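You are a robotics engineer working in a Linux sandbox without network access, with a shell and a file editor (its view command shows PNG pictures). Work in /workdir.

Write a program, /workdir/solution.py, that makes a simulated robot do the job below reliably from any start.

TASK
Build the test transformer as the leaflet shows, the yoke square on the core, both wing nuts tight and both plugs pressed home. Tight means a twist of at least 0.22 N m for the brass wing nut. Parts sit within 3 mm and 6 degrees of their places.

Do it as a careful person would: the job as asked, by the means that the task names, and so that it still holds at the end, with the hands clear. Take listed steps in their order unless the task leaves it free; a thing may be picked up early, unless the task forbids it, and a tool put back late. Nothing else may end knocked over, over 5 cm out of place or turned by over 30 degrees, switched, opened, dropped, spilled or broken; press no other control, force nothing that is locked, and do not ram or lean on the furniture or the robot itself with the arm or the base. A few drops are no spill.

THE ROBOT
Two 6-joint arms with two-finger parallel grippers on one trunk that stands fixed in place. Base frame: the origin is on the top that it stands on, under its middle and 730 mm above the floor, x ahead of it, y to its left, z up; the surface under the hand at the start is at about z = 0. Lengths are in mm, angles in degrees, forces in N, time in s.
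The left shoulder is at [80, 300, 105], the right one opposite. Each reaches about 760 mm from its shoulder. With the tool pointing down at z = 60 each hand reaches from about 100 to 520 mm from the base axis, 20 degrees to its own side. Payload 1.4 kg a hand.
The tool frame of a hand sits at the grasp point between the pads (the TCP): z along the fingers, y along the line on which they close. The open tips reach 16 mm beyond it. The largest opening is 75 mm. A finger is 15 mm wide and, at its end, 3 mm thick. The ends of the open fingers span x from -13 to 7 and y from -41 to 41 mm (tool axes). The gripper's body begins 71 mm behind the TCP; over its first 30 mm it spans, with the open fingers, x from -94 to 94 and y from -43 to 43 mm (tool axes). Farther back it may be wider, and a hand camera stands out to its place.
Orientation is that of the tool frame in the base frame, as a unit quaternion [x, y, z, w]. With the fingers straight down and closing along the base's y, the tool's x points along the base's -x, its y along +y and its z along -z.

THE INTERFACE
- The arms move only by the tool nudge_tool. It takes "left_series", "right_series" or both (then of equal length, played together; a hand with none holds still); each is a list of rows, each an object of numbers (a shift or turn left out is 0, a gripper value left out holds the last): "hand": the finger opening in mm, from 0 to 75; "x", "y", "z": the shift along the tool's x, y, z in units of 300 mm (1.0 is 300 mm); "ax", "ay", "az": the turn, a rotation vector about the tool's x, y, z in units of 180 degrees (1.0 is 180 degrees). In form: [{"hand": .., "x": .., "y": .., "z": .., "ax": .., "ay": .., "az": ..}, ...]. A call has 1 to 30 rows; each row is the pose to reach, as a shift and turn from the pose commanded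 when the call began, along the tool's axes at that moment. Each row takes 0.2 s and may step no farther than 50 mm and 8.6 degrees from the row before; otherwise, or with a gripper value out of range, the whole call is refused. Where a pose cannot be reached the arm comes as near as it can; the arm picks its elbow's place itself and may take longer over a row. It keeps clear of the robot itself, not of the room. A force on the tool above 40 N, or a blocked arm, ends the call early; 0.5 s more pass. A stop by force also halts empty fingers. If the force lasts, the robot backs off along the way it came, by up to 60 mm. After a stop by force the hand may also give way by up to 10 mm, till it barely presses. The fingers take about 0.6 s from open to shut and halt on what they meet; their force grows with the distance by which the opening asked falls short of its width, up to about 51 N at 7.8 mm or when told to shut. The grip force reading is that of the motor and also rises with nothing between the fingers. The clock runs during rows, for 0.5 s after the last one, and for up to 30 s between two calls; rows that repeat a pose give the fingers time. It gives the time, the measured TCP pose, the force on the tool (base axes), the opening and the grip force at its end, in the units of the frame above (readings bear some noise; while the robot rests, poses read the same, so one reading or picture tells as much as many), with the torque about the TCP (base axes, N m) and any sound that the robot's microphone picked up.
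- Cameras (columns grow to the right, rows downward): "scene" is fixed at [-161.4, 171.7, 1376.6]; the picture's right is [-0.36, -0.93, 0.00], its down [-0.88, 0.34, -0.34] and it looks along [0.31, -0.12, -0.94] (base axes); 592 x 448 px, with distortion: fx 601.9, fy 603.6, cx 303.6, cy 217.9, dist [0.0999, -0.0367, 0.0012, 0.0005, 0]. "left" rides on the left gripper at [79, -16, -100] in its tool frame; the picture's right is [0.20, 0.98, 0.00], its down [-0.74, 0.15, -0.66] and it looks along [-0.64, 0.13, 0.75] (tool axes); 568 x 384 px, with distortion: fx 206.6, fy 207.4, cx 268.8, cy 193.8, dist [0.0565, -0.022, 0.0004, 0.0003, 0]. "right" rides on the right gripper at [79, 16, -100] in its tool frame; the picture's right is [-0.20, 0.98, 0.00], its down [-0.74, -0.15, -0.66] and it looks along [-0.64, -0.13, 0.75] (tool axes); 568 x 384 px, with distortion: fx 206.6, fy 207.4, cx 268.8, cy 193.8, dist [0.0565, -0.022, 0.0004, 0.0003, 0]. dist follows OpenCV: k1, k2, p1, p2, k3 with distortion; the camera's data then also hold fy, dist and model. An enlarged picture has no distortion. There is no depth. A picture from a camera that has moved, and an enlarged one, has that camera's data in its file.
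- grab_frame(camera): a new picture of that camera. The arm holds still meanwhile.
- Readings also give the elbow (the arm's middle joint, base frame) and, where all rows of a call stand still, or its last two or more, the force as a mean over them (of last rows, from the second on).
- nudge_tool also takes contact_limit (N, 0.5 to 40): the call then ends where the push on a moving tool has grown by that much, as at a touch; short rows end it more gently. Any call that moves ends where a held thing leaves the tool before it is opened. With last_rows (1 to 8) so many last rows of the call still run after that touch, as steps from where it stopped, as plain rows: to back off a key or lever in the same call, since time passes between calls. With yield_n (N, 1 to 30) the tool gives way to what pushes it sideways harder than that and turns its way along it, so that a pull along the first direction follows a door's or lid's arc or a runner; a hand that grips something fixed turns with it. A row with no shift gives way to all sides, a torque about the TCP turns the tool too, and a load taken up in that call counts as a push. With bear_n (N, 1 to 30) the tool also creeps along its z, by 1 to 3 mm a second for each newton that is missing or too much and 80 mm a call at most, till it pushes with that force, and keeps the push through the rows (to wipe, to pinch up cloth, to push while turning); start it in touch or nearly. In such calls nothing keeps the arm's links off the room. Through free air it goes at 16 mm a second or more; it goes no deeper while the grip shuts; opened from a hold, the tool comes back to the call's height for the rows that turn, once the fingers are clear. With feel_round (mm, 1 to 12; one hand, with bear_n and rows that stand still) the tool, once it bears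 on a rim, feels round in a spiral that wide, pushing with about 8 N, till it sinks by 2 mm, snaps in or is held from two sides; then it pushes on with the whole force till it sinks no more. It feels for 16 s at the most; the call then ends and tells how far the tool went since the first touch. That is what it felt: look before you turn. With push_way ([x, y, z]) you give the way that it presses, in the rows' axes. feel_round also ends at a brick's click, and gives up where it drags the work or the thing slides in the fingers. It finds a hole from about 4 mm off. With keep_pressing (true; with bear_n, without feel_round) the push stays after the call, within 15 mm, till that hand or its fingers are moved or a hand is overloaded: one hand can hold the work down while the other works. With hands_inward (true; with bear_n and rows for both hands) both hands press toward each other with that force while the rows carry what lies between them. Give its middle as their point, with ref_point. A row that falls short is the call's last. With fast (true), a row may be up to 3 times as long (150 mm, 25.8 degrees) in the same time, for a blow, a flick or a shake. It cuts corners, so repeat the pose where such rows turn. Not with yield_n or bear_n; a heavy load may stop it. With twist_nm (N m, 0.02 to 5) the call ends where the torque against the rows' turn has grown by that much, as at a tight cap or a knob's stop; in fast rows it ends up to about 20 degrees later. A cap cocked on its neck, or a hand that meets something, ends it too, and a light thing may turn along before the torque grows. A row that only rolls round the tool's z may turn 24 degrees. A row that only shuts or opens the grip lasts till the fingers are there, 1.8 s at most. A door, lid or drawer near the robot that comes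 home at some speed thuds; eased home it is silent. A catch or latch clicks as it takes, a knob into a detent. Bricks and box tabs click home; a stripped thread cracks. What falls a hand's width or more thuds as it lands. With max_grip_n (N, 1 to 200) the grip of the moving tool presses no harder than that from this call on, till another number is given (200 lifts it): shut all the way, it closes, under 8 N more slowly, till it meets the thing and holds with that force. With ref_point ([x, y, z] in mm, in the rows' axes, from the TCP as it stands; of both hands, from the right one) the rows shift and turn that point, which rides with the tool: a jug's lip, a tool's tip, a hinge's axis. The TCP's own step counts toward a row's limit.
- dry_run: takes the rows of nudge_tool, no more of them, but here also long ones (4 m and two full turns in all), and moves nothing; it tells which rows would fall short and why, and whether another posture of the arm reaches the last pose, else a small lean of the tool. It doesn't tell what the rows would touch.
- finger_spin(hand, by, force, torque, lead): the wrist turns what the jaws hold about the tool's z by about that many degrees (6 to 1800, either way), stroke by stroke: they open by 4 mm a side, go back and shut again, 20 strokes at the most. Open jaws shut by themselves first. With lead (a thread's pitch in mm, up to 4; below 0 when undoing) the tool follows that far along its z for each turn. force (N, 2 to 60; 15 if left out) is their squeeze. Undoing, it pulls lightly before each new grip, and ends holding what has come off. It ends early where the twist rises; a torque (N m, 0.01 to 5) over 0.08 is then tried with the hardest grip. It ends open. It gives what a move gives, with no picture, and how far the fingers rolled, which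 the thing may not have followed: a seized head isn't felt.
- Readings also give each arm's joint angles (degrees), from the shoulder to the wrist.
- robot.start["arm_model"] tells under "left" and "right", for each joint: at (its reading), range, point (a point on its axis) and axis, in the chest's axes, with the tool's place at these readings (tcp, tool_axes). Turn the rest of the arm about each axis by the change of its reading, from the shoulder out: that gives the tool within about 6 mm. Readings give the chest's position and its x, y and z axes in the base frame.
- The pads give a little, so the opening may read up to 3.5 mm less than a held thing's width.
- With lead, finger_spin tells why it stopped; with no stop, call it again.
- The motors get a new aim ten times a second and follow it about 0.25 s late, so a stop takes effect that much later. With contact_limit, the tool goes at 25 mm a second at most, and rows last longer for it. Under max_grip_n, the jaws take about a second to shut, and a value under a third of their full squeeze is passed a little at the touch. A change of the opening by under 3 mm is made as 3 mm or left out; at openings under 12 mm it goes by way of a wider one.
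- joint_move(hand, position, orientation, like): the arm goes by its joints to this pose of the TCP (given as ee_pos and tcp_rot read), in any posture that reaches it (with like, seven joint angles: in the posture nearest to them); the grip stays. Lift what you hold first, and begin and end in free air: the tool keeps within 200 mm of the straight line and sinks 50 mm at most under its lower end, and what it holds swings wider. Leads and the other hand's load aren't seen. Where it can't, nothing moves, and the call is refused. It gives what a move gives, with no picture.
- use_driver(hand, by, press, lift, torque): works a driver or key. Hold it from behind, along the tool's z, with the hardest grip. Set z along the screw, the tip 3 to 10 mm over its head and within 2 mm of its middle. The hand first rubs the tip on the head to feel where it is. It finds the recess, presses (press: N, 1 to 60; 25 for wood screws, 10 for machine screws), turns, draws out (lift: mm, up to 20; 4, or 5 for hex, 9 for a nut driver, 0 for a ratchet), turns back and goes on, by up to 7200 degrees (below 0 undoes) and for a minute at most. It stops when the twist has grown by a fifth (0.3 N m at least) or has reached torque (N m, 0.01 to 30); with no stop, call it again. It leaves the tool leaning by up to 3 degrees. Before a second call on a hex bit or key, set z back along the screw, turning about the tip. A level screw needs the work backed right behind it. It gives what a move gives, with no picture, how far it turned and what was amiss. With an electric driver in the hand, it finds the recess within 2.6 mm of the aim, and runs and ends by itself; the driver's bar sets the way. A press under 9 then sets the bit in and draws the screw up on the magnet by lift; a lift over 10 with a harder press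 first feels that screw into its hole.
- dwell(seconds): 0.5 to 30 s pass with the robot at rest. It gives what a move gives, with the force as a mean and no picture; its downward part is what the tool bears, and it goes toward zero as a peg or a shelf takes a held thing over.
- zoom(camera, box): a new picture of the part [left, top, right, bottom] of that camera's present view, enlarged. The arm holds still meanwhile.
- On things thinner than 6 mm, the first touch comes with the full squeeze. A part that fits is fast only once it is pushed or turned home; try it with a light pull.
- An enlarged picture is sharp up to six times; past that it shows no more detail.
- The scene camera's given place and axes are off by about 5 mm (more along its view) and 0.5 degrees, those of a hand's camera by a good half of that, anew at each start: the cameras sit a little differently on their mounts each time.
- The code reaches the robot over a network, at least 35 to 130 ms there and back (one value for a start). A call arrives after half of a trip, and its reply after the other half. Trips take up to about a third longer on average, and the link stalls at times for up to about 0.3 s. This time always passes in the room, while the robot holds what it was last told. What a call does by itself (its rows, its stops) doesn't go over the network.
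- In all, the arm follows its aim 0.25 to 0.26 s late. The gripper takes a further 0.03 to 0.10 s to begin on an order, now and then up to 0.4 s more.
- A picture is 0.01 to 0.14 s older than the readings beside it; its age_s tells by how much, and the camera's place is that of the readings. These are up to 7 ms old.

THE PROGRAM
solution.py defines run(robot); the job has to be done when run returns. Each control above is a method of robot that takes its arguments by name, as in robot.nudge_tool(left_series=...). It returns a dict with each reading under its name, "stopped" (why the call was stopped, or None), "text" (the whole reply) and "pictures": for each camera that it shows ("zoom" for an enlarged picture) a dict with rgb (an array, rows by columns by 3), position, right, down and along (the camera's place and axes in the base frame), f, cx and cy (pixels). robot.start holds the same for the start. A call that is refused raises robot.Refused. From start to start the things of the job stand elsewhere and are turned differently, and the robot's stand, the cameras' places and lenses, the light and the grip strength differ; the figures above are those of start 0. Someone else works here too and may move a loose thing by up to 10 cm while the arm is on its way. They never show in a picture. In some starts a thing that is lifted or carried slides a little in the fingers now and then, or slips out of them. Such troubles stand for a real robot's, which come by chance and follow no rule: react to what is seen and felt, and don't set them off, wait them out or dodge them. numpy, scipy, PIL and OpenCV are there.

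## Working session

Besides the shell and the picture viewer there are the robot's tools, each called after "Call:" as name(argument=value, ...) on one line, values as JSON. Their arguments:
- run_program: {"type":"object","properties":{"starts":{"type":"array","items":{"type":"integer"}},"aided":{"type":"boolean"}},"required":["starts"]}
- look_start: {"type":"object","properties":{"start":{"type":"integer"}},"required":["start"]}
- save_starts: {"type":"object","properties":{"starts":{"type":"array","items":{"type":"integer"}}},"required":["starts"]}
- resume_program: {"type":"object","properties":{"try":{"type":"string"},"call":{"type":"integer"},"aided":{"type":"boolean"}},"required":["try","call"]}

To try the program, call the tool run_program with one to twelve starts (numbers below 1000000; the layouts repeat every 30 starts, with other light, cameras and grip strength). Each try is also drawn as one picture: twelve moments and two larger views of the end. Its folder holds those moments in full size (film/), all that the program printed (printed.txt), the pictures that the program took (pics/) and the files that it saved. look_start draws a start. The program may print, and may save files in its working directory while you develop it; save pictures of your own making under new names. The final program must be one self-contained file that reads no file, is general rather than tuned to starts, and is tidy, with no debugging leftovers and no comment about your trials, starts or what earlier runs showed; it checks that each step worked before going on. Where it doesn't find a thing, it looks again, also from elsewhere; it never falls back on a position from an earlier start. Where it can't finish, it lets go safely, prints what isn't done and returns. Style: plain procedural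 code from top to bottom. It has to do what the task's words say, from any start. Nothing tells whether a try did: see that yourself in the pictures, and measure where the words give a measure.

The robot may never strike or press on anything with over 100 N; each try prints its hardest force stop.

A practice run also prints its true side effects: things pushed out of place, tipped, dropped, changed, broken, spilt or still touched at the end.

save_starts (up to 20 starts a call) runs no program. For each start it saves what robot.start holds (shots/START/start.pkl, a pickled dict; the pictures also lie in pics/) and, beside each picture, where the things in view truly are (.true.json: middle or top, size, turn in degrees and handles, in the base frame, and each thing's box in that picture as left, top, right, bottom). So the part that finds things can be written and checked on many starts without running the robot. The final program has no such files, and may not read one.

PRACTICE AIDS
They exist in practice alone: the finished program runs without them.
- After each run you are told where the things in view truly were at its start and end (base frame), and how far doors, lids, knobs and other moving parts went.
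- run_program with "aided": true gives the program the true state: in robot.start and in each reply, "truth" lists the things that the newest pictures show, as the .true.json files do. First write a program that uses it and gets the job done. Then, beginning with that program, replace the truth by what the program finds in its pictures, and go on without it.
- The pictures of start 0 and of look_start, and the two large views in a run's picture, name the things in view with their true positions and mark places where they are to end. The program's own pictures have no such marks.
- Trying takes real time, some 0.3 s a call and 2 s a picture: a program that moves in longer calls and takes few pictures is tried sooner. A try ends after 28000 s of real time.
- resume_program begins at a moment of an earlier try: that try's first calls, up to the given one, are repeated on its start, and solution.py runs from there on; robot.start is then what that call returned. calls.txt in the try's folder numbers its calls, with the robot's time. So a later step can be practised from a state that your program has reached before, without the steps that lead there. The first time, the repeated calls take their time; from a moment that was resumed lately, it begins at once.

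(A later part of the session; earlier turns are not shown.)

```bash
cd /workdir; cat src/30_arm* src/40_room* src/50_move*
```

```text
# ---------------------------------------------------------------- the arms' kinematics

SHOULDER = {"left": shift(60, 300, 105), "right": shift(60, -300, 105)}
LINKS = [(shift(), "z"), (shift(20), "y"), (shift(0, 0, 264), "y"), (shift(245, 0, 60), "y"),
         (shift(74), "z"), (shift(35.3), "x")]
FLANGE = shift(131, 0, -44) @ turn("y", 90)
LOWEST, HIGHEST = np.array([-125, -60, -88, -88, -88, -118]), np.array([125, 118, 80, 88, 88, 118])
DOWN = turn("y", 180)


def chain(base, joints):
    """The frames of the six joints and of the tool."""
    frames = [base]
    for (link, axis), angle in zip(LINKS, joints):
        frames.append(frames[-1] @ link @ turn(axis, angle))
    return frames[1:] + [frames[-1] @ FLANGE]


def solve(base, poses):
    """The joint angles for one tool pose or many; NaN where it is out of reach."""
    wrist = inv(base) @ poses @ inv(LINKS[5][0] @ FLANGE)
    x, y, z = wrist[..., 0, 3], wrist[..., 1, 3], wrist[..., 2, 3]
    yaw = np.arctan2(y, x)
    ahead = np.cos(yaw) * wrist[..., 0, 0] + np.sin(yaw) * wrist[..., 1, 0]
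    across = [np.cos(yaw) * wrist[..., 1, k] - np.sin(yaw) * wrist[..., 0, k] for k in range(3)]
    pitch = np.arctan2(-wrist[..., 2, 0], ahead)
    out, up = np.hypot(x, y) - 20 - 74 * np.cos(pitch), z + 74 * np.sin(pitch)
    span = np.hypot(out, up)
    with np.errstate(invalid="ignore"):
        upper = np.arctan2(out, up) - np.arccos((264 ** 2 + span ** 2 - 245 ** 2 - 60 ** 2) / (2 * 264 * span))
    fore = np.arctan2(60, 245) - np.arctan2(up - 264 * np.cos(upper), out - 264 * np.sin(upper))
    return np.degrees(np.stack([yaw, upper, fore - upper, pitch - fore, np.arcsin(np.clip(across[0], -1, 1)),
                                np.arctan2(-across[2], across[1])], -1))


def leeway(joints):
    """The degrees left to the nearest joint limit."""
    return np.nan_to_num(np.minimum(joints - LOWEST, HIGHEST - joints).min(-1), nan=-99)


def pointing(heading, tilt=0.0, lean=0.0):
    """A tool that points down, tilted toward this heading, which is away from its camera."""
    return turn("z", heading) @ turn("y", -tilt) @ turn("x", lean) @ DOWN


# ---------------------------------------------------------------- calibration
# The unknowns: for each arm the error of its base (6), its joints (6) and its tool (6),
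# and then the stand's x, y and turn.

FIRST = {"left": 0, "right": 18}
ARM_DOUBT = [7, 4, 3, 0.5, 0.9, 0.5] + [0.5, 0.7, 0.7, 2.5, 2, 2] + [2, 2, 2, 0.4, 0.4, 0.4]
READING_DOUBT = spread(0.5, 0.5, 0.5, 0.15, 0.15, 0.15)


def true_chain(side, joints):
    error = S["errors"][FIRST[side]:]
    frames = chain(SHOULDER[side] @ from_six(error[:6]), joints + error[6:12])
    return frames[:6] + [frames[6] @ from_six(error[12:18])]


def tool_at(side, joints=None):
    """Where the tool truly is at these readings of the joints, or at the present ones."""
    return true_chain(side, S[side]["joints"] if joints is None else joints)[6]


def camera_at(side, joints=None):
    return tool_at(side, joints) @ S[side]["mount"]


def joints_for(side, poses):
    """The readings at which the tool truly has these poses."""
    error = S["errors"][FIRST[side]:]
    return solve(SHOULDER[side] @ from_six(error[:6]), poses @ inv(from_six(error[12:18]))) - error[6:12]


def stand_pose():
    return shift(*S["errors"][36:38]) @ turn("z", S["errors"][38])


def error_slopes(side, joints, pose):
    """How a thing that the camera sees at this pose seems to move, in its own frame, with the unknowns."""
    frames, back, first = true_chain(side, joints), inv(pose), FIRST[side]
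    slopes = np.zeros((6, 39))
    slopes[:, first:first + 6] = carry(back @ SHOULDER[side])
    for k, (_, axis) in enumerate(LINKS):
        slopes[:, first + 6 + k] = carry(back @ frames[k])[:, 3 + "xyz".index(axis)]
    slopes[:, first + 12:first + 18] = carry(back @ frames[6])
    return slopes


def reading_doubt(side, joints, pose):
    lever = carry(inv(pose) @ camera_at(side, joints))
    return lever @ READING_DOUBT @ lever.T


def sight_doubt(side, joints, pose):
    """How unsure it is where a thing of the stand's frame shows to the camera."""
    slopes = error_slopes(side, joints, pose)
    slopes[:, 36:] = -carry(inv(pose) @ stand_pose())[:, [0, 1, 5]]
    return slopes @ S["error doubt"] @ slopes.T + reading_doubt(side, joints, pose)


def calibrate():
    """Fits the unknowns to all sightings: of the stand, and of things that lie level on the mat."""
    stiffness = np.linalg.inv(spread(*ARM_DOUBT, *ARM_DOUBT, 1e4, 1e4, 30))
    for _ in range(3):
        matrix, pull = stiffness.copy(), -stiffness @ S["errors"]
        for side, joints, seen, doubt, height in S["sightings"]:
            pose = camera_at(side, joints) @ seen
            slopes, doubt = error_slopes(side, joints, pose), doubt + reading_doubt(side, joints, pose)
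            if height is None:
                miss, rows = to_six(inv(stand_pose()) @ pose), slice(0, 6)
                slopes[[0, 1, 5], [36, 37, 38]] = -1
            else:
                miss, rows = to_six(inv(level(pose, height)) @ pose), slice(2, 5)
            slopes, miss, weight = slopes[rows], miss[rows], np.linalg.inv(doubt[rows, rows])
            weight /= 1 + miss @ weight @ miss / 30 * (len(S["sightings"]) > 8)
            matrix += slopes.T @ weight @ slopes
            pull -= slopes.T @ weight @ miss
        S["error doubt"] = np.linalg.inv(matrix)
        S["errors"] = S["errors"] + S["error doubt"] @ pull
    for part in S["parts"].values():
        if part["seat"] is not None:
            part["pose"] = stand_pose() @ part["seat"]


def level(pose, height):
    return shift(*pose[:2, 3], height) @ turn("z", bearing(pose[:2, 0]))


# ---------------------------------------------------------------- keeping clear of things

# A finger from its tip on: z, the x of its back edge, its thickness.
FINGER = np.array([(16, -5, 3), (-12, -29, 9.5), (-32, -49, 16), (-45, -75, 21), (-52, -93, 23), (-60, -93, 24)])
# Round the stand: the table, the board, and the strip behind it with the basket and the leaflet.
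ROOM = model(fill=[("any", block((-900, 900), (-900, 900), (-90, 0))), ("any", block((-145, 185), (-440, 440), (-90, MAT))),
                   *[("any", block((x, 900), (-900, 900), (0, z))) for x, z in ((193, 124), (240, 175), (300, 280))]])
TRUNK = model(fill=[("any", block((-40, 40), (-40, 40), (0, 800)))]
              + [("any", block((15, 105), (y - 50, y + 50), (0, 150))) for y in (-300, 300)])
FOREARM = model(fill=[("any", block((-40, 290), (-45, 45), (-40, 110)))])
WRIST = model(fill=[("any", block((-95, 100), (-65, 65), (-250, 16)))])


@lru_cache(maxsize=None)
def hand_model(opening):
    """The hand as it hides things from the cameras."""
    solids = [block((-94, 10), (-43, 43), (-85, -57)), block((-80, -8), (-36, 36), (-200, -85))]
    for s in (1, -1):
        for rows in zip(FINGER, FINGER[1:]):
            solids.append(np.array([(x, s * (opening / 2 + y), z) for z, back, thick in rows
                                    for x in (back, 6.5) for y in (0, thick)]))
    return model(fill=[("any", p) for p in solids])


@lru_cache(maxsize=None)
def hand_balls(side, opening):
    """Balls (x, y, z, radius) that cover the hand, with more to spare the farther they are from the tips."""
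    balls = []
    for z in (16, 13, 9, 4, -2, -9, -17, -26, -35, -44, -52, -60):
        back, thick = (np.interp(-z, -FINGER[:, 0], FINGER[:, k]) for k in (1, 2))
        spare = 0.04 * (16 - z)
        balls += [(x, s * (opening / 2 + y), z, spare) for s in (1, -1) for y in (spare, thick)
                  for x in np.linspace(back, 6, 3 + int((16 - z) / 9))]
    balls += [(x, y, -71, 17) for x in np.linspace(-80, -4, 6) for y in np.linspace(-30, 30, 5)]
    balls += [(-44, 0, z, 36) for z in (-100, -125, -150)]
    camera = np.array([86, -18 if side == "left" else 18, -107])
    balls += [(*p, 11) for p in np.linspace((-15, 0, -125), camera, 10)] + [(*camera, 24)]
    return np.array(balls, float)


def held_balls(shape, grip):
    """Points on a held part, in the tool's frame."""
    edges = shape["edges"]
    points = edges[::max(1, len(edges) // 150), :3]
    return np.c_[apply(grip, points), np.zeros(len(points))]


def obstacles(side, without=()):
    """All that an arm has to keep clear of: (model, the inverse of its pose)."""
    other = true_chain(other_side(side), S[other_side(side)]["joints"])
    found = [(ROOM, stand_pose()), (FOREARM, other[2]), (WRIST, other[6])]
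    found += [(part["shape"], part["pose"]) for name, part in S["parts"].items()
              if part["pose"] is not None and name not in without]
    return [(shape, inv(pose)) for shape, pose in found]


def other_side(side):
    return "right" if side == "left" else "left"


def gaps(balls, poses, things, most=25.0):
    """For each pose: the least distance between balls in its frame and these obstacles."""
    least = np.full(len(poses), float(most))
    for shape, back in things:
        local = back @ poses
        points = balls[:, :3] @ local[:, :3, :3].transpose(0, 2, 1) + local[:, None, :3, 3]
        reach = balls[:, 3:] + most
        pose, ball = np.nonzero(((points > shape["corners"][0] - reach) & (points < shape["corners"][-1] + reach)).all(-1))
        if len(pose):
            beyond = np.abs(points[pose, ball][:, None] - shape["middles"]) - shape["halves"]
            distance = norm(np.maximum(beyond, 0)) + np.minimum(beyond.max(-1), 0)
            np.minimum.at(least, pose, distance.min(1) - balls[ball, 3])
    return least


def gap(balls, pose, things):
    return gaps(balls, pose[None], things)[0]


def link_gaps(side, joints, things):
    """For each set of joint angles: the least distance of the forearm and the wrist from the obstacles and the trunk."""
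    yaw, upper, elbow, wrist, aside, _ = np.radians(joints).T[..., None]
    fore, hand = upper + elbow, upper + elbow + wrist
    along, over = np.array([0, 60, 120, 180, 245, 245, 245]), np.array([40, 40, 40, 40, 60, 60, 60])
    beyond = np.array([0, 0, 0, 0, 0, 74, 74]) + np.cos(aside) * (0, 0, 0, 0, 0, 0, 35)
    across = np.sin(aside) * (0, 0, 0, 0, 0, 0, 35)
    out = 20 + 264 * np.sin(upper) + along * np.cos(fore) + over * np.sin(fore) + beyond * np.cos(hand)
    up = 264 * np.cos(upper) - along * np.sin(fore) + over * np.cos(fore) - beyond * np.sin(hand)
    points = np.stack([out * np.cos(yaw) - across * np.sin(yaw), out * np.sin(yaw) + across * np.cos(yaw), up], -1)
    poses = np.tile(EYE, (7 * len(joints), 1, 1))
    poses[:, :3, 3] = apply(SHOULDER[side], points).reshape(-1, 3)
    return gaps(np.array([(0, 0, 0, 46.0)]), poses, things + [(TRUNK, EYE)]).reshape(-1, 7).min(1)


def arm_gap(side, joints, balls, things):
    return min(gap(balls, tool_at(side, joints), things), link_gaps(side, joints[None], things)[0])


def moving_balls(side, opening=None):
    """The hand with what it holds."""
    arm = S[side]
    balls = hand_balls(side, round(arm["opening"] if opening is None else opening))
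    if arm["holds"]:
        balls = np.vstack([balls, held_balls(S["parts"][arm["holds"]]["shape"], arm["grip"])])
    return balls


def strides(a, b, millimetres, degrees):
    """How many steps of that size the tool needs between two sets of joint angles."""
    poses = [chain(EYE, q)[6] for q in np.linspace(a, b, 7)]
    return 6 * max((np.array(apart(p, q)) / (millimetres, degrees)).max() for p, q in zip(poses, poses[1:]))


def find_way(side, goal, opening, margin):
    """Joint angles to pass on a free way to the goal: straight, or raised and drawn in as little as will do."""
    start, balls, things = S[side]["joints"], moving_balls(side, opening), obstacles(side)
    spare = [min(margin, arm_gap(side, q, balls, things) - 1.5) for q in (start, goal)]
    known = {}

    def free(a, b):
        if (key := (*a, *b)) not in known:
            count = int(strides(a, b, 14, 5)) + 2
            first, last = (s if q is end else margin for s, q, end in zip(spare, (a, b), (start, goal)))
            known[key] = all(arm_gap(side, a + (b - a) * k / count, balls, things)
                             >= min(margin, first + 2 * k - 2, last + 2 * (count - k) - 2)
                             for k in sorted(range(1, count + 1), key=lambda k: k % 4))
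        return known[key]

    detours = [(0, 0), (4, 0), (8, 0), (14, 0), (14, 8), (22, 0), (24, 14), (32, 0), (36, 14), (45, 5)]
    for pair in sorted(((a, b) for a in detours for b in detours), key=lambda pair: np.sum(pair)):
        vias = [np.clip(q + (0, -up, inward, 0, 0, 0), LOWEST, HIGHEST)
                for q, (up, inward) in zip((start, goal), pair) if up]
        way = [start, *vias, goal]
        if all(free(a, b) for a, b in zip(way, way[1:])):
            return way[1:]
    return None


# ---------------------------------------------------------------- moving
# The joints are springs with friction. So each aim leads the angles that are wanted: by
# what friction holds back, by the sag under the load, and by the force to be exerted.

STIFFNESS = np.array([80, 80, 80, 10, 10, 10])  # N m per radian
FRICTION = np.array([0.15, 0.26, 0.25, 0.22, 0.2, 0.18])  # degrees
WEIGHTS = {"red coil": 3.0, "blue coil": 3.0, "yoke": 5.5, "bar": 2.0, "plate": 0.4}  # N


def note_readings(reply):
    S["time"] = reply["time"]
    for side in SIDES:
        pose = shift(*reply[side + "_ee_pos"])
        pose[:3, :3] = Rotation.from_quat(reply[side + "_tcp_rot"]).as_matrix()
        S[side].update(joints=solve(SHOULDER[side], pose), reading=pose, width=reply[side + "_grip_width"],
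                       force=np.array(reply[side + "_ft_force"]), moment=np.array(reply[side + "_moment"]))


def compliance(side, joints, point):
    """The matrix that takes a force (N) at a point, and a torque (N m), to the joints' give."""
    frames = true_chain(side, joints)
    axes = np.array([frame[:3, "xyz".index(axis)] for frame, (_, axis) in zip(frames, LINKS)])
    levers = (point - np.array([frame[:3, 3] for frame in frames[:6]])) / 1000
    return np.degrees(np.c_[np.cross(axes, levers), axes] / STIFFNESS[:, None])


def aim_for(side, joints, load=(0, 0, 0, 0, 0, 0), point=(0, 0, 14)):
    """The aim that keeps these angles while a point of the tool's frame exerts a force and a torque."""
    arm, tool = S[side], tool_at(side, joints)
    aim = joints + arm["droop"] + compliance(side, joints, apply(tool, point)) @ load
    if arm["holds"] in WEIGHTS:
        middle = apply(tool @ arm["grip"], S["parts"][arm["holds"]]["shape"]["corners"].mean(0))
        aim += compliance(side, joints, middle)[:, 2] * WEIGHTS[arm["holds"]]
    return aim


def send(side, aims, opening=None, fast=False):
    """Plays joint aims as rows, with one opening or one for each. Tells why the robot stopped early, if it did."""
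    arm, steps = S[side], []
    for before, aim, hand in zip([arm["aim"], *aims], aims, np.broadcast_to(opening, len(aims))):
        distance, angle = apart(chain(EYE, before)[6], chain(EYE, aim)[6])
        count = 1 + int(max(distance / 47, angle / (25 if fast else 8.2)))
        steps += [(step, hand) for step in np.linspace(before, aim, count + 1)[1:]]
    for first in range(0, len(steps), 30):
        back, rows = inv(chain(EYE, arm["aim"])[6]), []
        for aim, hand in steps[first:first + 30]:
            six = to_six(back @ chain(EYE, aim)[6]) / (300, 300, 300, 180, 180, 180)
            rows.append(dict(zip(("x", "y", "z", "ax", "ay", "az"), six.tolist())))
            if hand is not None:
                rows[-1]["hand"] = arm["opening"] = float(hand)
        reply = S["robot"].nudge_tool(**{side + "_series": rows}, **({"fast": True} if fast else {}))
        note_readings(reply)
        arm["aim"] = arm["joints"] if reply["stopped"] else aim
        if reply["stopped"]:
            note("STOPPED " + reply["stopped"])
            return reply["stopped"]
    return None


def play(side, path, opening=None, loads=None, point=(0, 0, 14), fast=False):
    """Leads the arm through these joint angles, with a load to exert at each if there is any."""
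    arm, rubbing, aims = S[side], np.zeros(6), []
    if leeway(np.array(path)).min() < -0.5:
        return "out of reach"
    for k, (before, joints) in enumerate(zip([arm["joints"], *path], path)):
        rubbing = np.clip(rubbing + (joints - before) / 0.08, -1, 1)
        aims.append(aim_for(side, joints, np.zeros(6) if loads is None else loads[k], point) + FRICTION * rubbing)
    return send(side, aims, opening, fast)


def rows_along(way, millimetres=44.0, degrees=7.8):
    """Joint angles along a way, in steps no longer than that, which begin and end gently."""
    path, legs = [], list(zip(way, way[1:]))
    for k, (a, b) in enumerate(legs):
        length = strides(a, b, millimetres, degrees)
        head, tail = [0.5] * (k == 0), [0.5, 0.15] * (k == len(legs) - 1)
        steps = np.array(head + [1.0] * max(int(np.ceil(length - sum(head + tail))), not head + tail) + tail)
        path += [a + (b - a) * share for share in np.cumsum(steps) / steps.sum()]
    return path


def travel(side, goal, opening=None):
    """Takes the arm round all that is known to the goal's joint angles. Tells whether it got there."""
    arm = S[side]
    way = (find_way(side, goal, opening, 12) or find_way(side, goal, opening, 6)) if leeway(goal) > 0 else None
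    if way is None or play(side, rows_along([arm["joints"], *way], 32.0 if arm["holds"] else 44.0) + [goal], opening):
        return False
    arm["droop"] = arm["droop"] + 0.1 * np.clip(goal - arm["joints"], -0.6, 0.6)
    return True


def line(side, start, goal, step):
    """Joint angles that take the tool straight from one pose to another, and gently to rest."""
    distance, angle = apart(start, goal)
    count = int(max(distance / step, angle / 3.5)) + 1
    shares = [*(np.arange(1, count) / count), 1 - 0.25 / count, 1]
    return list(joints_for(side, np.array([between(start, goal, share) for share in shares])))


def glide(side, goal, step=10.0, opening=None):
    return play(side, line(side, tool_at(side), goal, step), opening)


def downward(newtons):
    return np.array([0, 0, -newtons, 0, 0, 0.0])


def open_to(side, opening, rows=3):
    return send(side, [S[side]["aim"]] * rows, opening)
```

```bash
cd /workdir; cat src/60_look* src/65_find*
```

```text
# ---------------------------------------------------------------- taking pictures

def camera_pose(shot):
    pose = shift(*shot["position"])
    pose[:3, :3] = Rotation.from_matrix(np.array([shot["right"], shot["down"], shot["along"]]).T).as_matrix()
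    return pose


def box_around(lens, points):
    """The part of a camera's view that shows these points of its frame."""
    size = np.array(lens["rgb"].shape[1::-1])
    flat = points[:, :2] / np.maximum(points[:, 2:], 10)
    flat *= 1 + lens["dist"][0] * np.minimum(norm(flat), 1)[:, None] ** 2 * 0.7
    pixels = np.clip(flat * lens["f"] + (lens["cx"], lens["cy"]), 0, size)
    half = size / 2 * np.clip((np.ptp(pixels, axis=0) / size).max(), 1 / 6, 1)
    middle = np.clip((pixels.min(0) + pixels.max(0)) / 2, half, size - half)
    return np.round(np.r_[middle - half, middle + half]).astype(int).tolist()


def enlarge(side, points):
    """An enlarged picture of a hand's camera that shows these points of its frame."""
    shot = S["robot"].zoom(camera=side, box=box_around(S[side]["lens"], points))["pictures"]["zoom"]
    S[side]["joints"] = solve(SHOULDER[side], camera_pose(shot) @ inv(S[side]["read mount"]))
    other = tool_at(other_side(side))
    return dict(prepare(shot, S[side]["mat"]), side=side, joints=S[side]["joints"], width=S[side]["width"],
                other=other if norm((other - tool_at(side))[:3, 3]) < 450 else None)


def around(centre, radius):
    """Points round a place, for framing it."""
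    return centre + radius * np.vstack([np.eye(3), -np.eye(3)])


def camera_of(picture):
    return camera_at(picture["side"], picture["joints"])


def screens_for(picture, without=()):
    """What may hide things in a hand camera's picture, in its frame."""
    side, back = picture["side"], inv(camera_of(picture))
    screens = [(part["shape"], back @ part["pose"], 0.3) for name, part in S["parts"].items()
               if part["pose"] is not None and name not in without]
    hands = [(S[side], inv(S[side]["mount"]), picture["width"], 1.5)]
    if picture["other"] is not None:
        hands.append((S[other_side(side)], back @ picture["other"], S[other_side(side)]["width"], 3.0))
    for arm, tool, width, growth in hands:
        screens.append((hand_model(round(width)), tool, growth))
        if arm["holds"] and arm["holds"] not in without:
            screens.append((S["parts"][arm["holds"]]["shape"], tool @ arm["grip"], 0.7))
    return screens


def viewpoints(side, target, distances, way=(0, 0, -1)):
    """Joint angles from which the camera has the target clear of the fingers, best first.

    Best is to look along the given way from the first distance, with little travel.
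    """
    arm = S[side]
    heading = bearing(target - SHOULDER[side][:3, 3])
    turns = np.array([pointing(heading + h, t) for h in range(-120, 121, 20) for t in range(-30, 61, 6)])
    poses, costs = [], []
    for rank, distance in enumerate(distances):
        for above in (16, 23, 30):
            sight = turn("x", above)[:3, 2] * distance
            tools = turns.copy()
            tools[:, :3, 3] = target - turns[:, :3, :3] @ apply(arm["mount"], sight)
            slant = np.degrees(np.arccos(np.clip(turns[:, :3, :3] @ arm["mount"][:3, :3] @ unit(sight) @ way, -1, 1)))
            poses.append(tools)
            costs.append(np.maximum(slant, 12) + 8 * rank)
    joints = joints_for(side, np.vstack(poses))
    costs = np.concatenate(costs) + 0.15 * np.abs(joints - arm["joints"]).max(1)
    balls, things = moving_balls(side), obstacles(side)
    usable = np.flatnonzero(leeway(joints) > 1)
    for k in usable[np.argsort(costs[usable])]:
        tool = tool_at(side, joints[k])
        if apply(tool, balls[:, :3])[:, 2].min() > S["headroom"] and arm_gap(side, joints[k], balls, things) > 18:
            yield joints[k]


def go_and_see(side, target, distances, way=(0, 0, -1)):
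    """Brings the camera to where it sees the target well."""
    for _, joints in zip(range(4), viewpoints(side, np.asarray(target, float), distances, way)):
        if travel(side, joints):
            return True
    return False


# ---------------------------------------------------------------- finding the stand and the parts

# All things on the board, the large ones first, since they are then ruled out in the search for the small.
KINDS = {"stand": "stand", "red coil": "red coil", "blue coil": "blue coil", "plate": "plate", "bar": "bar",
         "plate rack": "plate rack", "bar rack": "bar rack", "yoke": "yoke", "holder": "holder",
         "left spacer": "spacer", "right spacer": "spacer", "lamp plug": "lamp plug",
         "bridging plug": "bridging plug", "left nut": "nut", "right nut": "nut"}
LOOSE = [name for name in KINDS if name not in ("stand", "plate rack", "bar rack", "holder")]
PERIODS = {"spacer": 90, "red coil": 360, "blue coil": 360}  # the turns after which parts look the same; else 180
SMALL = ("nut", "lamp plug", "bridging plug")
PARKED = {"left": np.array([35, -15, -5, 85, 0, 0.0]), "right": np.array([-35, -15, -5, 85, 0, 0.0])}


def begin(robot):
    S.clear()
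    S.update(robot=robot, errors=np.zeros(39), sightings=[], headroom=180, left={}, right={})
    S["parts"] = {name: {"kind": kind, "shape": SHAPES[kind], "pose": None, "seat": None, "last": None,
                         "refuted": [], "bad grips": []} for name, kind in KINDS.items()}
    note_readings(robot.start)
    for side in SIDES:
        arm, lens = S[side], robot.start["pictures"][side]
        mount = inv(arm["reading"]) @ camera_pose(lens)
        arm.update({"aim": arm["joints"], "opening": arm["width"], "holds": None, "grip": None, "lens": lens,
                    "droop": np.zeros(6),
                    "read mount": mount, "mount": mount, "mat": mat_tint(tints(lens["rgb"]))})


def spot_stand():
    """Finds the stand roughly with the scene camera. The arms make way if they hide it."""
    lens, shape = S["robot"].start["pictures"]["scene"], SHAPES["stand"]
    area = np.array([(150, -290), (520, 290)])
    points = apply(inv(camera_pose(lens)), block(*area.T, (0, 0)))
    best, seen = 0.45, None
    for outward in (None, 0, 40, -30):
        for side, s in zip(SIDES, (1, -1)):
            if outward is not None:
                raised = np.r_[S[side]["joints"][0], PARKED[side][1:]]
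                play(side, rows_along([S[side]["joints"], raised, PARKED[side] + (s * outward, 0, 0, 0, 0, 0)]))
        shot = S["robot"].zoom(camera="scene", box=box_around(lens, points))["pictures"]["zoom"]
        picture, camera = prepare(shot, mat_tint(tints(shot["rgb"]))), camera_pose(shot)
        depths = depth_map(picture, [])
        found = sorted(guesses(shape, [(EYE, range(-30, 31, 10))], picture, camera, depths, area), key=lambda g: -g[0])
        for _, pose, step in found[:4]:
            fit = match(shape, inv(camera) @ pose, picture, [], planar_doubt(shape, pose, step, step, 15, 1, 1, 5), 0.7, depths)
            note("spot", fit)
            if fit["worth"] > best:
                best, seen = fit["worth"], camera @ fit["pose"]
        if best > 0.62:
            break
    if seen is not None:
        S["errors"][36:] = *seen[:2, 3], bearing(seen[:2, 0])
        S["error doubt"] = spread(*ARM_DOUBT, *ARM_DOUBT, 14, 14, 2)
        S["parts"]["stand"].update(seat=EYE, pose=stand_pose())
    return seen is not None


def find_fingertips(side):
    """Corrects the camera's place on the hand by the open fingertips."""
    arm = S[side]
    back, half = inv(arm["read mount"]), arm["width"] / 2
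    pictures = [enlarge(side, apply(back, block((-10, 8), (y - 5, y + 5), (0, 20)))) for y in (-half, half)]
    doubt = carry(arm["read mount"]) @ spread(3, 3, 5, 0.1, 0.1, 0.1) @ carry(arm["read mount"]).T
    tips = tips_model(arm["width"])
    fits = [refine(tips, shift(x, y, z) @ back, pictures, [], doubt, (30, 22, 15, 10, 6, 4, 3), back)
            for x in (-3.5, 0, 3.5) for y in (-3, 0, 3) for z in (-8, 0, 8)]
    best = max(fits, key=lambda fit: fit["met"])
    print("tips", side, round(best["met"], 2), (best["pose"] @ inv(back))[:3, 3].round(1))
    if best["met"] > 0.72:
        arm["mount"] = inv(best["pose"])
    return best["met"] > 0.72


def see_stand(side, about=(0, 0, 70), radius=130):
    """Looks at the stand from where the hand is. Gives its pose as it shows from there, and calibrates by it."""
    picture = enlarge(side, around(apply(inv(camera_at(side)) @ stand_pose(), about), radius))
    doubt = 2 * sight_doubt(side, picture["joints"], stand_pose())
    fit = match(SHAPES["stand"], inv(camera_of(picture)) @ stand_pose(), picture, screens_for(picture, ["stand"]), doubt, 0.7)
    note("stand", fit)
    if fit["met"] < 0.58 or fit["count"] < 40:
        return None
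    S["sightings"].append((side, picture["joints"], fit["pose"], np.linalg.inv(fit["information"] + 1e-3 * np.eye(6)), None))
    calibrate()
    return camera_of(picture) @ fit["pose"]


def calibrate_arm(side):
    """Shows the stand to a hand's camera from several sides."""
    inward, tips, count = (-1 if side == "left" else 1), False, 0
    for way in ((7, 0, -7), (4, 4 * inward, -8), (0, 7 * inward, -7), (6, 3 * inward, -6), (2, 0, -9)):
        if (count < 3 or not tips) and go_and_see(side, apply(stand_pose(), (-10, 0, 60)), (260, 230, 200), unit(np.array(way))):
            tips = tips or find_fingertips(side)
            count += see_stand(side, (-10, 0, 60), 150) is not None
    return tips and count >= 2


def board_area(margin=0.0):
    return stand_pose()[:2, 3] + np.array([(-150 - margin, -445 - margin), (185, 445 + margin)])


def overlaps(name, pose):
    """Whether a part at this pose would lie deep inside a thing that is known."""
    others = [(part["shape"], inv(part["pose"])) for other, part in S["parts"].items()
              if part["pose"] is not None and other != name and (other != "holder" or "plug" not in name)]
    return gap(held_balls(S["parts"][name]["shape"], EYE), pose, others) < -4.5


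def pins_show(shape, pose, picture, screens):
    """How much speaks for a plug's pins being where this pose has them; 0 if they would be hidden."""
    points = apply(pose, [(0, y, -z) for y in (-9.5, 9.5) for z in np.linspace(3, 14, 12)])
    points -= 2.2 * unit(points)
    pixels = to_pixels(picture, points)
    seen = in_picture(picture, pixels) & ~hidden(points, [(shape, pose, -0.2), *screens])
    return np.mean(seen * (look_up(paint_map(picture, "brass"), pixels, 2) - 0.3))


def search(name, pictures, usual=True, starts=()):
    """Looks for a part at these poses and all over the pictures, and notes where it lies if it is there."""
    part, found, tried, fits = S["parts"][name], [], [], []
    shape, small = part["shape"], part["kind"] in SMALL
    ways = rests(part["kind"])[:1 + small + (part["kind"] == "nut")] if usual else rests(part["kind"])
    part["pose"] = None
    for picture in pictures:
        screens = screens_for(picture)
        view = picture, screens, depth_map(picture, screens)
        found += [(*guess, view) for guess in guesses(shape, ways, picture, camera_of(picture), view[2], board_area(55 * small))]
    found.sort(key=lambda guess: -guess[0])
    for score, pose, step, (picture, screens, depths) in [(2, pose, 4.0, view) for pose in starts] + found:
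        if len(tried) == 10 or score < max(0.35, 0.7 * found[0][0] if found else 0):
            break
        if any(seen is picture and apart(pose, other)[0] < 15 and apart(pose, other)[1] < 25 for seen, other in tried):
            continue
        tried.append((picture, pose))
        doubt = planar_doubt(shape, pose, step, step, 3, 1 + 5 * small, 1 + 5 * small, 7)
        both = [match(shape, inv(camera_of(picture)) @ pose, picture, screens, doubt, 0.8, depths)]
        if name == "bridging plug":
            both.append(judge(dict(both[0], pose=both[0]["pose"] @ shift(0, 0, 26) @ turn("y", 180)), shape, picture, depths))
        for fit in both:
            pose, worth = camera_of(picture) @ fit["pose"], fit["worth"] * min(1, fit["seen"] + 0.15)
            if worth > 0.56 and (score == 2 or not overlaps(name, pose)):
                worth += 0.7 * pins_show(shape, fit["pose"], picture, screens) if "plug" in name else 0
                worth *= 0.8 ** sum(norm(pose[:3, 3] - place) < 15 for place in part["refuted"])
                fits.append((worth, fit, picture))
    note("search " + name, max(fits, key=lambda entry: entry[0])[1] if fits else None)
    if fits:
        note_pose(name, *max(fits, key=lambda entry: entry[0])[1:])
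    return bool(fits)


def note_pose(name, fit, picture):
    """Notes where a part was seen. One that lies level on the mat or its rack also calibrates the arm."""
    part, pose = S["parts"][name], camera_of(picture) @ fit["pose"]
    height = rests(part["kind"])[0][0][2, 3]
    sure = part["kind"] not in SMALL and fit["worth"] > 0.75 and fit["seen"] > 0.7
    if sure and abs(pose[2, 3] - height) < 5 and apart(pose, level(pose, height))[1] < 3:
        doubt = np.linalg.inv(fit["information"] + 1e-3 * np.eye(6)) + spread(0, 0, 0.5, 0.2, 0.2, 0)
        S["sightings"].append((picture["side"], picture["joints"], fit["pose"], doubt, height))
        calibrate()
    part["pose"] = pose = camera_of(picture) @ fit["pose"]
    if name + " rack" in S["parts"] and S["parts"][name + " rack"]["pose"] is None and abs(pose[2, 3] - MAT - 12) < 5:
        S["parts"][name + " rack"]["pose"] = level(pose, MAT)


def survey(side, places, distances=(290, 250, 215)):
    """Pictures of these places on the board, given from the stand."""
    pictures = []
    for x, y in places:
        target = apply(stand_pose(), (x, y, MAT))
        if go_and_see(side, target, distances):
            pictures.append(enlarge(side, apply(inv(camera_at(side)), target + block((-100, 100), (-125, 125), (0, 0)))))
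    return pictures


def at_rest(kind, pose):
    """The pose in which a part would rest that was seen like this, or None if it is near none."""
    middle = SHAPES[kind]["corners"].mean(0)
    for rest, _ in rests(kind):
        spin = pose[:3, :3] @ rest[:3, :3].T
        near = turn("z", bearing((spin[0, 0] + spin[1, 1], spin[1, 0] - spin[0, 1]))) @ rest
        miss = apply(pose, middle) - apply(near, middle)
        if abs(miss[2]) < 4 and apart(pose, near)[1] < (11 if kind == "nut" else 6):
            return shift(*miss[:2]) @ near
    return None


def frame_part(side, shape, pose, margin):
    """An enlarged picture of a model at this pose."""
    corners = shape["corners"]
    return enlarge(side, apply(inv(camera_at(side)) @ pose, corners + margin * np.sign(corners - corners.mean(0))))


def see_part(side, name, unsure=4.0):
    """Looks at a loose part from where the hand is. Tells whether it is still about where it was."""
    part = S["parts"][name]
    shape, rest = part["shape"], at_rest(part["kind"], part["pose"])
    pose, tilt = (part["pose"], 5) if rest is None else (rest, 1)
    if unsure > 3 and part["kind"] in SMALL:
        return search(name, [frame_part(side, shape, pose, 12 + 2 * unsure)], False, [pose])
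    picture = frame_part(side, shape, pose, 4 + 2 * unsure)
    doubt = planar_doubt(shape, pose, unsure, unsure, 3 if rest is None else 1.5, tilt, tilt, 1 + unsure)
    fit = match(shape, inv(camera_of(picture)) @ pose, picture, screens_for(picture, [name]), doubt, 0.8)
    note("see " + name, fit)
    if fit["worth"] > 0.56:
        note_pose(name, fit, picture)
    return fit["worth"] > 0.56


def park(side):
    return np.abs(S[side]["joints"] - PARKED[side]).max() < 3 or travel(side, PARKED[side])


def near_side(point):
    return "left" if point[1] > stand_pose()[1, 3] else "right"


def look_round(usual=True, aside=0):
    """Pictures the whole board, and finds all that is loose on it anew."""
    pictures = []
    for side, s in zip(SIDES, (1, -1)):
        park(other_side(side))
        places = ((-50, 130), (95, 130), (95, 270), (95, 390), (-50, 390), (-50, 270))
        pictures += survey(side, [(x - aside, s * (y - aside)) for x, y in places])
    park("right")
    loose = [name for name, part in S["parts"].items() if part["seat"] is None and "rack" not in name]
    for name in loose:
        S["parts"][name]["pose"] = None
    for name in loose:
        if not search(name, pictures) and not usual:
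            search(name, pictures, False)


def find(name):
    """Looks for a part round where it last was, and then all over the board."""
    part = S["parts"][name]
    if part["last"] is not None:
        side, (x, y, _) = near_side(part["last"]), apply(inv(stand_pose()), part["last"])
        park(other_side(side))
        for place in ((x, y), (x - 60, y + 40), (x + 60, y - 40)):
            if search(name, survey(side, [np.clip(place, (-90, -400), (110, 400))]), False):
                return True
    for aside in (0, 45):
        if part["pose"] is None:
            look_round(False, aside)
    return part["pose"] is not None


def grip_doubt(side, scale):
    """How a held part may have slid and swung between the pads."""
    lever = carry(inv(S[side]["grip"]) @ shift(0, 0, 8))
    return lever @ spread(scale, 0.7, scale, 1.0, 2 * scale, 1.0) @ lever.T


def see_held(side, unsure=2.0):
    """Looks how the part sits in the hand. Tells whether it is there."""
    arm = S[side]
    shape, back = S["parts"][arm["holds"]]["shape"], inv(arm["mount"])
    picture = frame_part(side, shape, tool_at(side) @ arm["grip"], 4 + 2 * unsure)
    screens = [(hand_model(round(picture["width"])), back, 1.5)]
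    for scale in (unsure, 3 * unsure):
        fit = match(shape, back @ arm["grip"], picture, screens, grip_doubt(side, scale), 0.75)
        note("held " + arm["holds"], fit)
        if fit["worth"] > 0.55 or (fit["met"] > 0.68 and fit["worth"] > 0.4):
            print("   moved in hand", to_six(shift(0, 0, -8) @ arm["mount"] @ fit["pose"] @ inv(arm["grip"]) @ shift(0, 0, 8)).round(1))
            arm["grip"] = arm["mount"] @ fit["pose"]
            return True
    return False


def note(what, fit=None, *more):
    if isinstance(fit, dict): print("%6.1f %s met %.2f like %.2f seen %.2f n %d" % (S.get("time", 0), what, fit["met"], fit["like"], fit["seen"], fit["count"]))
    else: print("%6.1f" % S.get("time", 0), what, *([] if fit is None else [fit]), *more)
```

```bash
cd /workdir; cat src/70_grips*
```

```text
# ---------------------------------------------------------------- choosing a grip

ALONG_X, ALONG_Y, ALONG_Z = turn("z", 90), EYE, turn("x", 90)
COIL_SITES = ([(shift(x, 0, z) @ ALONG_Y, 56, (x != 0) * 8 + (z < 9) * 8) for x in (0, -16, 16) for z in (48.75, 1.25)]
              + [(shift(x, y, 25) @ ALONG_Z, 50, 8) for x, y in ((0, 20), (0, -20), (18, 0), (0, 0))])
# Where the pads may meet a part: (a frame whose y is the line on which they close, the width there, a cost).
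SITES = {"spacer": [(shift(0, 0, 6) @ way, 48, 0) for way in (ALONG_X, ALONG_Y)],
         "red coil": COIL_SITES, "blue coil": COIL_SITES,
         "plate": [(shift(0, y, 4.5) @ ALONG_X, 48, abs(y) / 4) for y in (0, -20, 20)],
         "yoke": [(shift(0, 0, 17) @ ALONG_X, 26, 0)],
         "bar": [(shift(0, 0, 6) @ ALONG_X, 22, 0)],
         "nut": [(shift(0, 0, 14), 34, 0)] + [(turn("z", -19.5 * s) @ shift(3 * s, 0, 13.5), 33, 2) for s in (1, -1)],
         "bridging plug": [(shift(0, 0, 15), 32, 0), (shift(0, 0, 17) @ ALONG_X, 13, 3)],
         "lamp plug": [(shift(0, 0, 10), 32, 0), (shift(0, 0, 11) @ ALONG_X, 13, 3)]}
# The points of a pad (x, z) that may come to lie on a site; the farther from its edges, the better.
PAD = [(-2, 0), (-1, 4), (0, 7)] + [(x, z) for z in (9, 10, 11, 12, 13) for x in (-3, 0, 3)]
ROOMY, NARROW = 13, 6  # by how much the fingers open beyond a part's width


@lru_cache(maxsize=None)
def grips(kind):
    """All grips on a kind of part: the tool's poses in its frame, the widths and the costs."""
    rows = [(site @ turn("y", angle) @ turn("z", flip) @ shift(-x, 0, -z), width, cost + (z / 6.5) ** 2 + abs(x) / 6)
            for site, width, cost in SITES[kind] for angle in range(0, 360, 5) for flip in (0, 180) for x, z in PAD]
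    return tuple(np.array(column) for column in zip(*rows))


def strain(side, tools, rises):
    """What it costs an arm to have the tool at these poses and above them; infinite where it can't."""
    spare = np.min([leeway(joints_for(side, shift(0, 0, rise) @ tools)) for rise in rises], axis=0)
    tilt = np.degrees(np.arccos(np.clip(-tools[..., 2, 2], -1, 1)))
    return np.where((spare > 2.5) & (tilt < 80), 0.5 * np.maximum(9 - spare, 0) + (tilt / 35) ** 2, np.inf)


def crowding(side, tools, openings, things, rises):
    """What it costs to have the arm this near to things, here and on its way up; infinite where it touches."""
    links = np.min([link_gaps(side, np.nan_to_num(joints_for(side, shift(0, 0, rise) @ tools)), things)
                    for rise in {rises[0], rises[-1]}], axis=0)
    costs = np.where(links > 8, np.maximum(18 - links, 0) / 2, np.inf)
    for opening in np.unique(openings):
        own, balls = openings == opening, hand_balls(side, min(opening, 75))
        least = np.min([gaps(balls, shift(0, 0, rise) @ tools[own], things[1:], 6) for rise in rises], axis=0)
        free = (least > 0.2) & (gaps(balls, tools[own], things[:1], 1) > -0.3)
        costs[own] += np.where(free, 5 * (1 - least / 6) ** 2, np.inf)
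    return costs


def above_mat(tools, widths):
    tips = np.array([(x, s, z) for x, z in ((6, 16), (-5, 16), (-75, -45), (97, -107)) for s in (-1, 1)], float)
    heights = tools[..., 2, [0, 2]] @ tips[:, [0, 2]].T + tools[..., 2, 3:]
    return heights.min(-1) - np.abs(tools[..., 2, 1]) * (widths / 2 + 8) > MAT - 0.3


def cheapest(costs, more):
    """The index with the least cost once a further cost is added, which is only worked out where it matters."""
    order = np.argsort(costs)[:np.isfinite(costs).sum()]
    best, least = None, np.inf
    for first in range(0, min(len(order), 6000), 150):
        some = order[first:first + 150]
        if costs[some[0]] >= least:
            break
        totals = costs[some] + more(some)
        if totals.min() < least:
            best, least = some[totals.argmin()], totals.min()
    return best, least


def things_around(side, name):
    """The obstacles for planning: the other arm will make way."""
    things = obstacles(side, [name])
    return things[:1] + things[3:]


def choose_grip(side, name, start, goals, entry, goal_costs=0.0):
    """The best grip for taking a part from a pose to one of the goals: (cost, side, tool in the part, width, goal)."""
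    goals = shift(0, 0, 20) @ start[None] if goals is None else goals
    part = S["parts"][name]
    tools, widths, costs = grips(part["kind"])
    itself = (part["shape"], inv(start))
    over_mat = abs(start[1, 3] - stand_pose()[1, 3]) < 425
    for bad_side, bad in part["bad grips"]:
        costs = costs + 20 * (bad_side == side) * ((tools[:, :3, :3] * bad[:3, :3]).sum((1, 2)) > 2.85)
    costs = costs + np.where(above_mat(start @ tools, widths) | (not over_mat), strain(side, start @ tools, (0, 60)), np.inf)
    tools, widths, costs = (column[np.isfinite(costs)] for column in (tools, widths, costs))
    ends = goals[:, None] @ tools
    costs = np.where(above_mat(ends, widths), costs + strain(side, ends, (0, entry + 25)), np.inf)
    overlook = ends[..., 2, :3] @ (S[side]["mount"][:3, 3] - (0, 0, 10))
    costs += np.where(overlook > 12, np.maximum(75 - overlook, 0) / 6 + 8 * (overlook < 45), np.inf)
    costs += np.reshape(goal_costs, (-1, 1))
    things = things_around(side, name)

    def more(some):
        goal, grip = np.unravel_index(some, costs.shape)
        taking = crowding(side, start @ tools[grip], widths[grip] + NARROW, things, (0, 12, 30, 60))
        taking += np.minimum(crowding(side, start @ tools[grip], widths[grip] + 30, things, (60, 80, 105)), 20)
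        taking += crowding(side, start @ tools[grip], widths[grip] + 14, things[:1] + [itself], (0, 12))
        leaving = crowding(side, ends[goal, grip], widths[grip] + NARROW, things, np.arange(0, entry + 20, 14))
        return taking + np.maximum(leaving, crowding(side, ends[goal, grip], widths[grip], things, (0,)))

    best, cost = cheapest(costs.ravel(), more)
    if best is None:
        return np.inf, side, None, None, None
    goal, grip = np.unravel_index(best, costs.shape)
    far_side = (start[1, 3] + goals[goal][1, 3] - 2 * stand_pose()[1, 3]) * (-1 if side == "left" else 1)
    return cost + 4 * (far_side > 0), side, tools[grip], widths[grip], goals[goal]


def free_spots(name, near):
    """Places on the mat with room to put a part down and take it anew: in turn handy for one arm and for both."""
    part, things = S["parts"][name], things_around("left", name)[1:]
    places = np.array([stand_pose() @ shift(x, y, 25) for x in range(-115, 111, 25) for y in range(-385, 386, 35)])
    room = gaps(np.zeros((1, 4)), places, things, 170) - min(np.ptp(part["shape"]["corners"], axis=0).max() / 2, 45)
    spans = np.array([norm(places[:, :2, 3] - SHOULDER[side][:2, 3]) for side in SIDES])
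    costs = np.maximum(70 - room, 0) + 0.08 * norm(places[:, :2, 3] - near[:2])
    spots, usable = [], room > 15
    for strain_ in (0.2 * np.abs(spans.min(0) - 290), 0.4 * spans.max(0)) * 2:
        if usable.any():
            spots.append(places[np.where(usable, costs + strain_, np.inf).argmin(), :2, 3])
            usable &= norm(places[:, :2, 3] - spots[-1]) > 55
    return spots


def stops_at(name, spot):
    """The poses in which a part may be left at this place, clear of other things."""
    part = S["parts"][name]
    ways = [rest for rest, _ in rests(part["kind"]) if rest[2, 3] < MAT + 0.1 or part["kind"] not in ("plate", "bar")]
    stops = np.array([shift(*spot) @ turn("z", angle) @ shift(*-apply(rest, part["shape"]["corners"].mean(0))[:2]) @ rest
                      for rest in (ways[:1] if "plug" in name else ways) for angle in range(0, 360, 30)])
    return stops[gaps(held_balls(part["shape"], EYE), stops, things_around("left", name)[1:]) > 8]


def plan(name, goals, entry):
    """The next move that brings a part toward one of its goals, or None, and whether it ends there.

    Where no grip suits both ends, the part is first put down elsewhere, turned or stood up.
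    """
    start = S["parts"][name]["pose"]
    direct = min((choose_grip(side, name, start, goals, entry) for side in SIDES), key=lambda move: move[0])
    best, least = (direct[1:], True), direct[0]
    takers = [side for side in SIDES if least > 22 and np.isfinite(choose_grip(side, name, start, None, 0)[0])]
    for rank, spot in enumerate(free_spots(name, start[:3, 3]) if takers else []):
        if least < 25 + 10 * rank:
            break
        stops = stops_at(name, spot)
        onward = np.array([min(choose_grip(side, name, stop, goals, entry)[0] for side in SIDES) for stop in stops])
        if np.isfinite(onward).any():
            nearness = [min(apart(stop, good)[1] for good in stops[np.isfinite(onward)]) for stop in stops]
            onward = np.minimum(onward, 60 + np.array(nearness) / 3)
            for side in takers:
                move = choose_grip(side, name, start, stops, 35, onward)
                if move[0] < least:
                    best, least = (move[1:], False), move[0]
    return best if np.isfinite(least) else (None, False)


def plan_push(side, name):
    """A push with shut fingers that gives a cramped part more room: the tool's pose at its start, and its shift."""
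    part = S["parts"][name]
    things, points = things_around(side, name), held_balls(part["shape"], EYE)
    middle = apply(part["pose"], part["shape"]["corners"].mean(0))
    outline = apply(part["pose"], points[:, :3]) - middle
    funnel = np.array([(0, 0, z, radius) for z, radius in ((30, 0), (60, 25), (100, 60))], float)
    turns = np.array([pointing(heading, tilt) for heading in range(0, 360, 15) for tilt in (-15, 0, 12, 24, 36)])
    pushes = []
    for angle in range(0, 360, 15):
        way = turn("z", angle)[:3, 0]
        behind = -(outline @ way)[np.abs(outline @ turn("z", angle)[:3, 1]) < 12].min()
        for length in (25, 45, 70):
            passed = gaps(points, np.array([shift(*way * d) @ part["pose"] for d in np.linspace(0, length, 8)]), things[1:])
            end = middle + way * length
            room = min(passed[-1], 20) + 0.4 * gaps(funnel, shift(*end[:2])[None], things[1:], 40)[0] - 0.05 * length
            inside = np.minimum(end[:2] - board_area()[0], board_area()[1] - (60, 0) - end[:2]).min()
            if passed.min() > min(passed[0], 3) - 1.5:
                pushes.append((room + 0.4 * min(inside - 45, 0), way, behind, length))
    for _, way, behind, length in sorted(pushes, key=lambda push: -push[0])[:25]:
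        tools = np.vstack([shift(*(middle - way * (behind + d))[:2], MAT + 5) @ turns @ shift(0, 0, -14) for d in (8, 15)])
        costs = strain(side, tools, (0, 50))
        tools, costs, shut = tools[np.isfinite(costs)], costs[np.isfinite(costs)], np.zeros(np.isfinite(costs).sum(), int)
        costs += crowding(side, tools, shut, things + [(part["shape"], inv(part["pose"]))], (0, 15, 30, 50))
        for along in np.linspace(0, length + 7, 4)[1:]:
            tools, shut, costs = (column[np.isfinite(costs)] for column in (tools, shut, costs))
            later = shift(*way * along) @ tools
            costs += strain(side, later, (0,)) + crowding(side, later, shut, things, (0,))
        if np.isfinite(costs).any():
            return tools[costs.argmin()], way * (length + 7)
    return None, None
```

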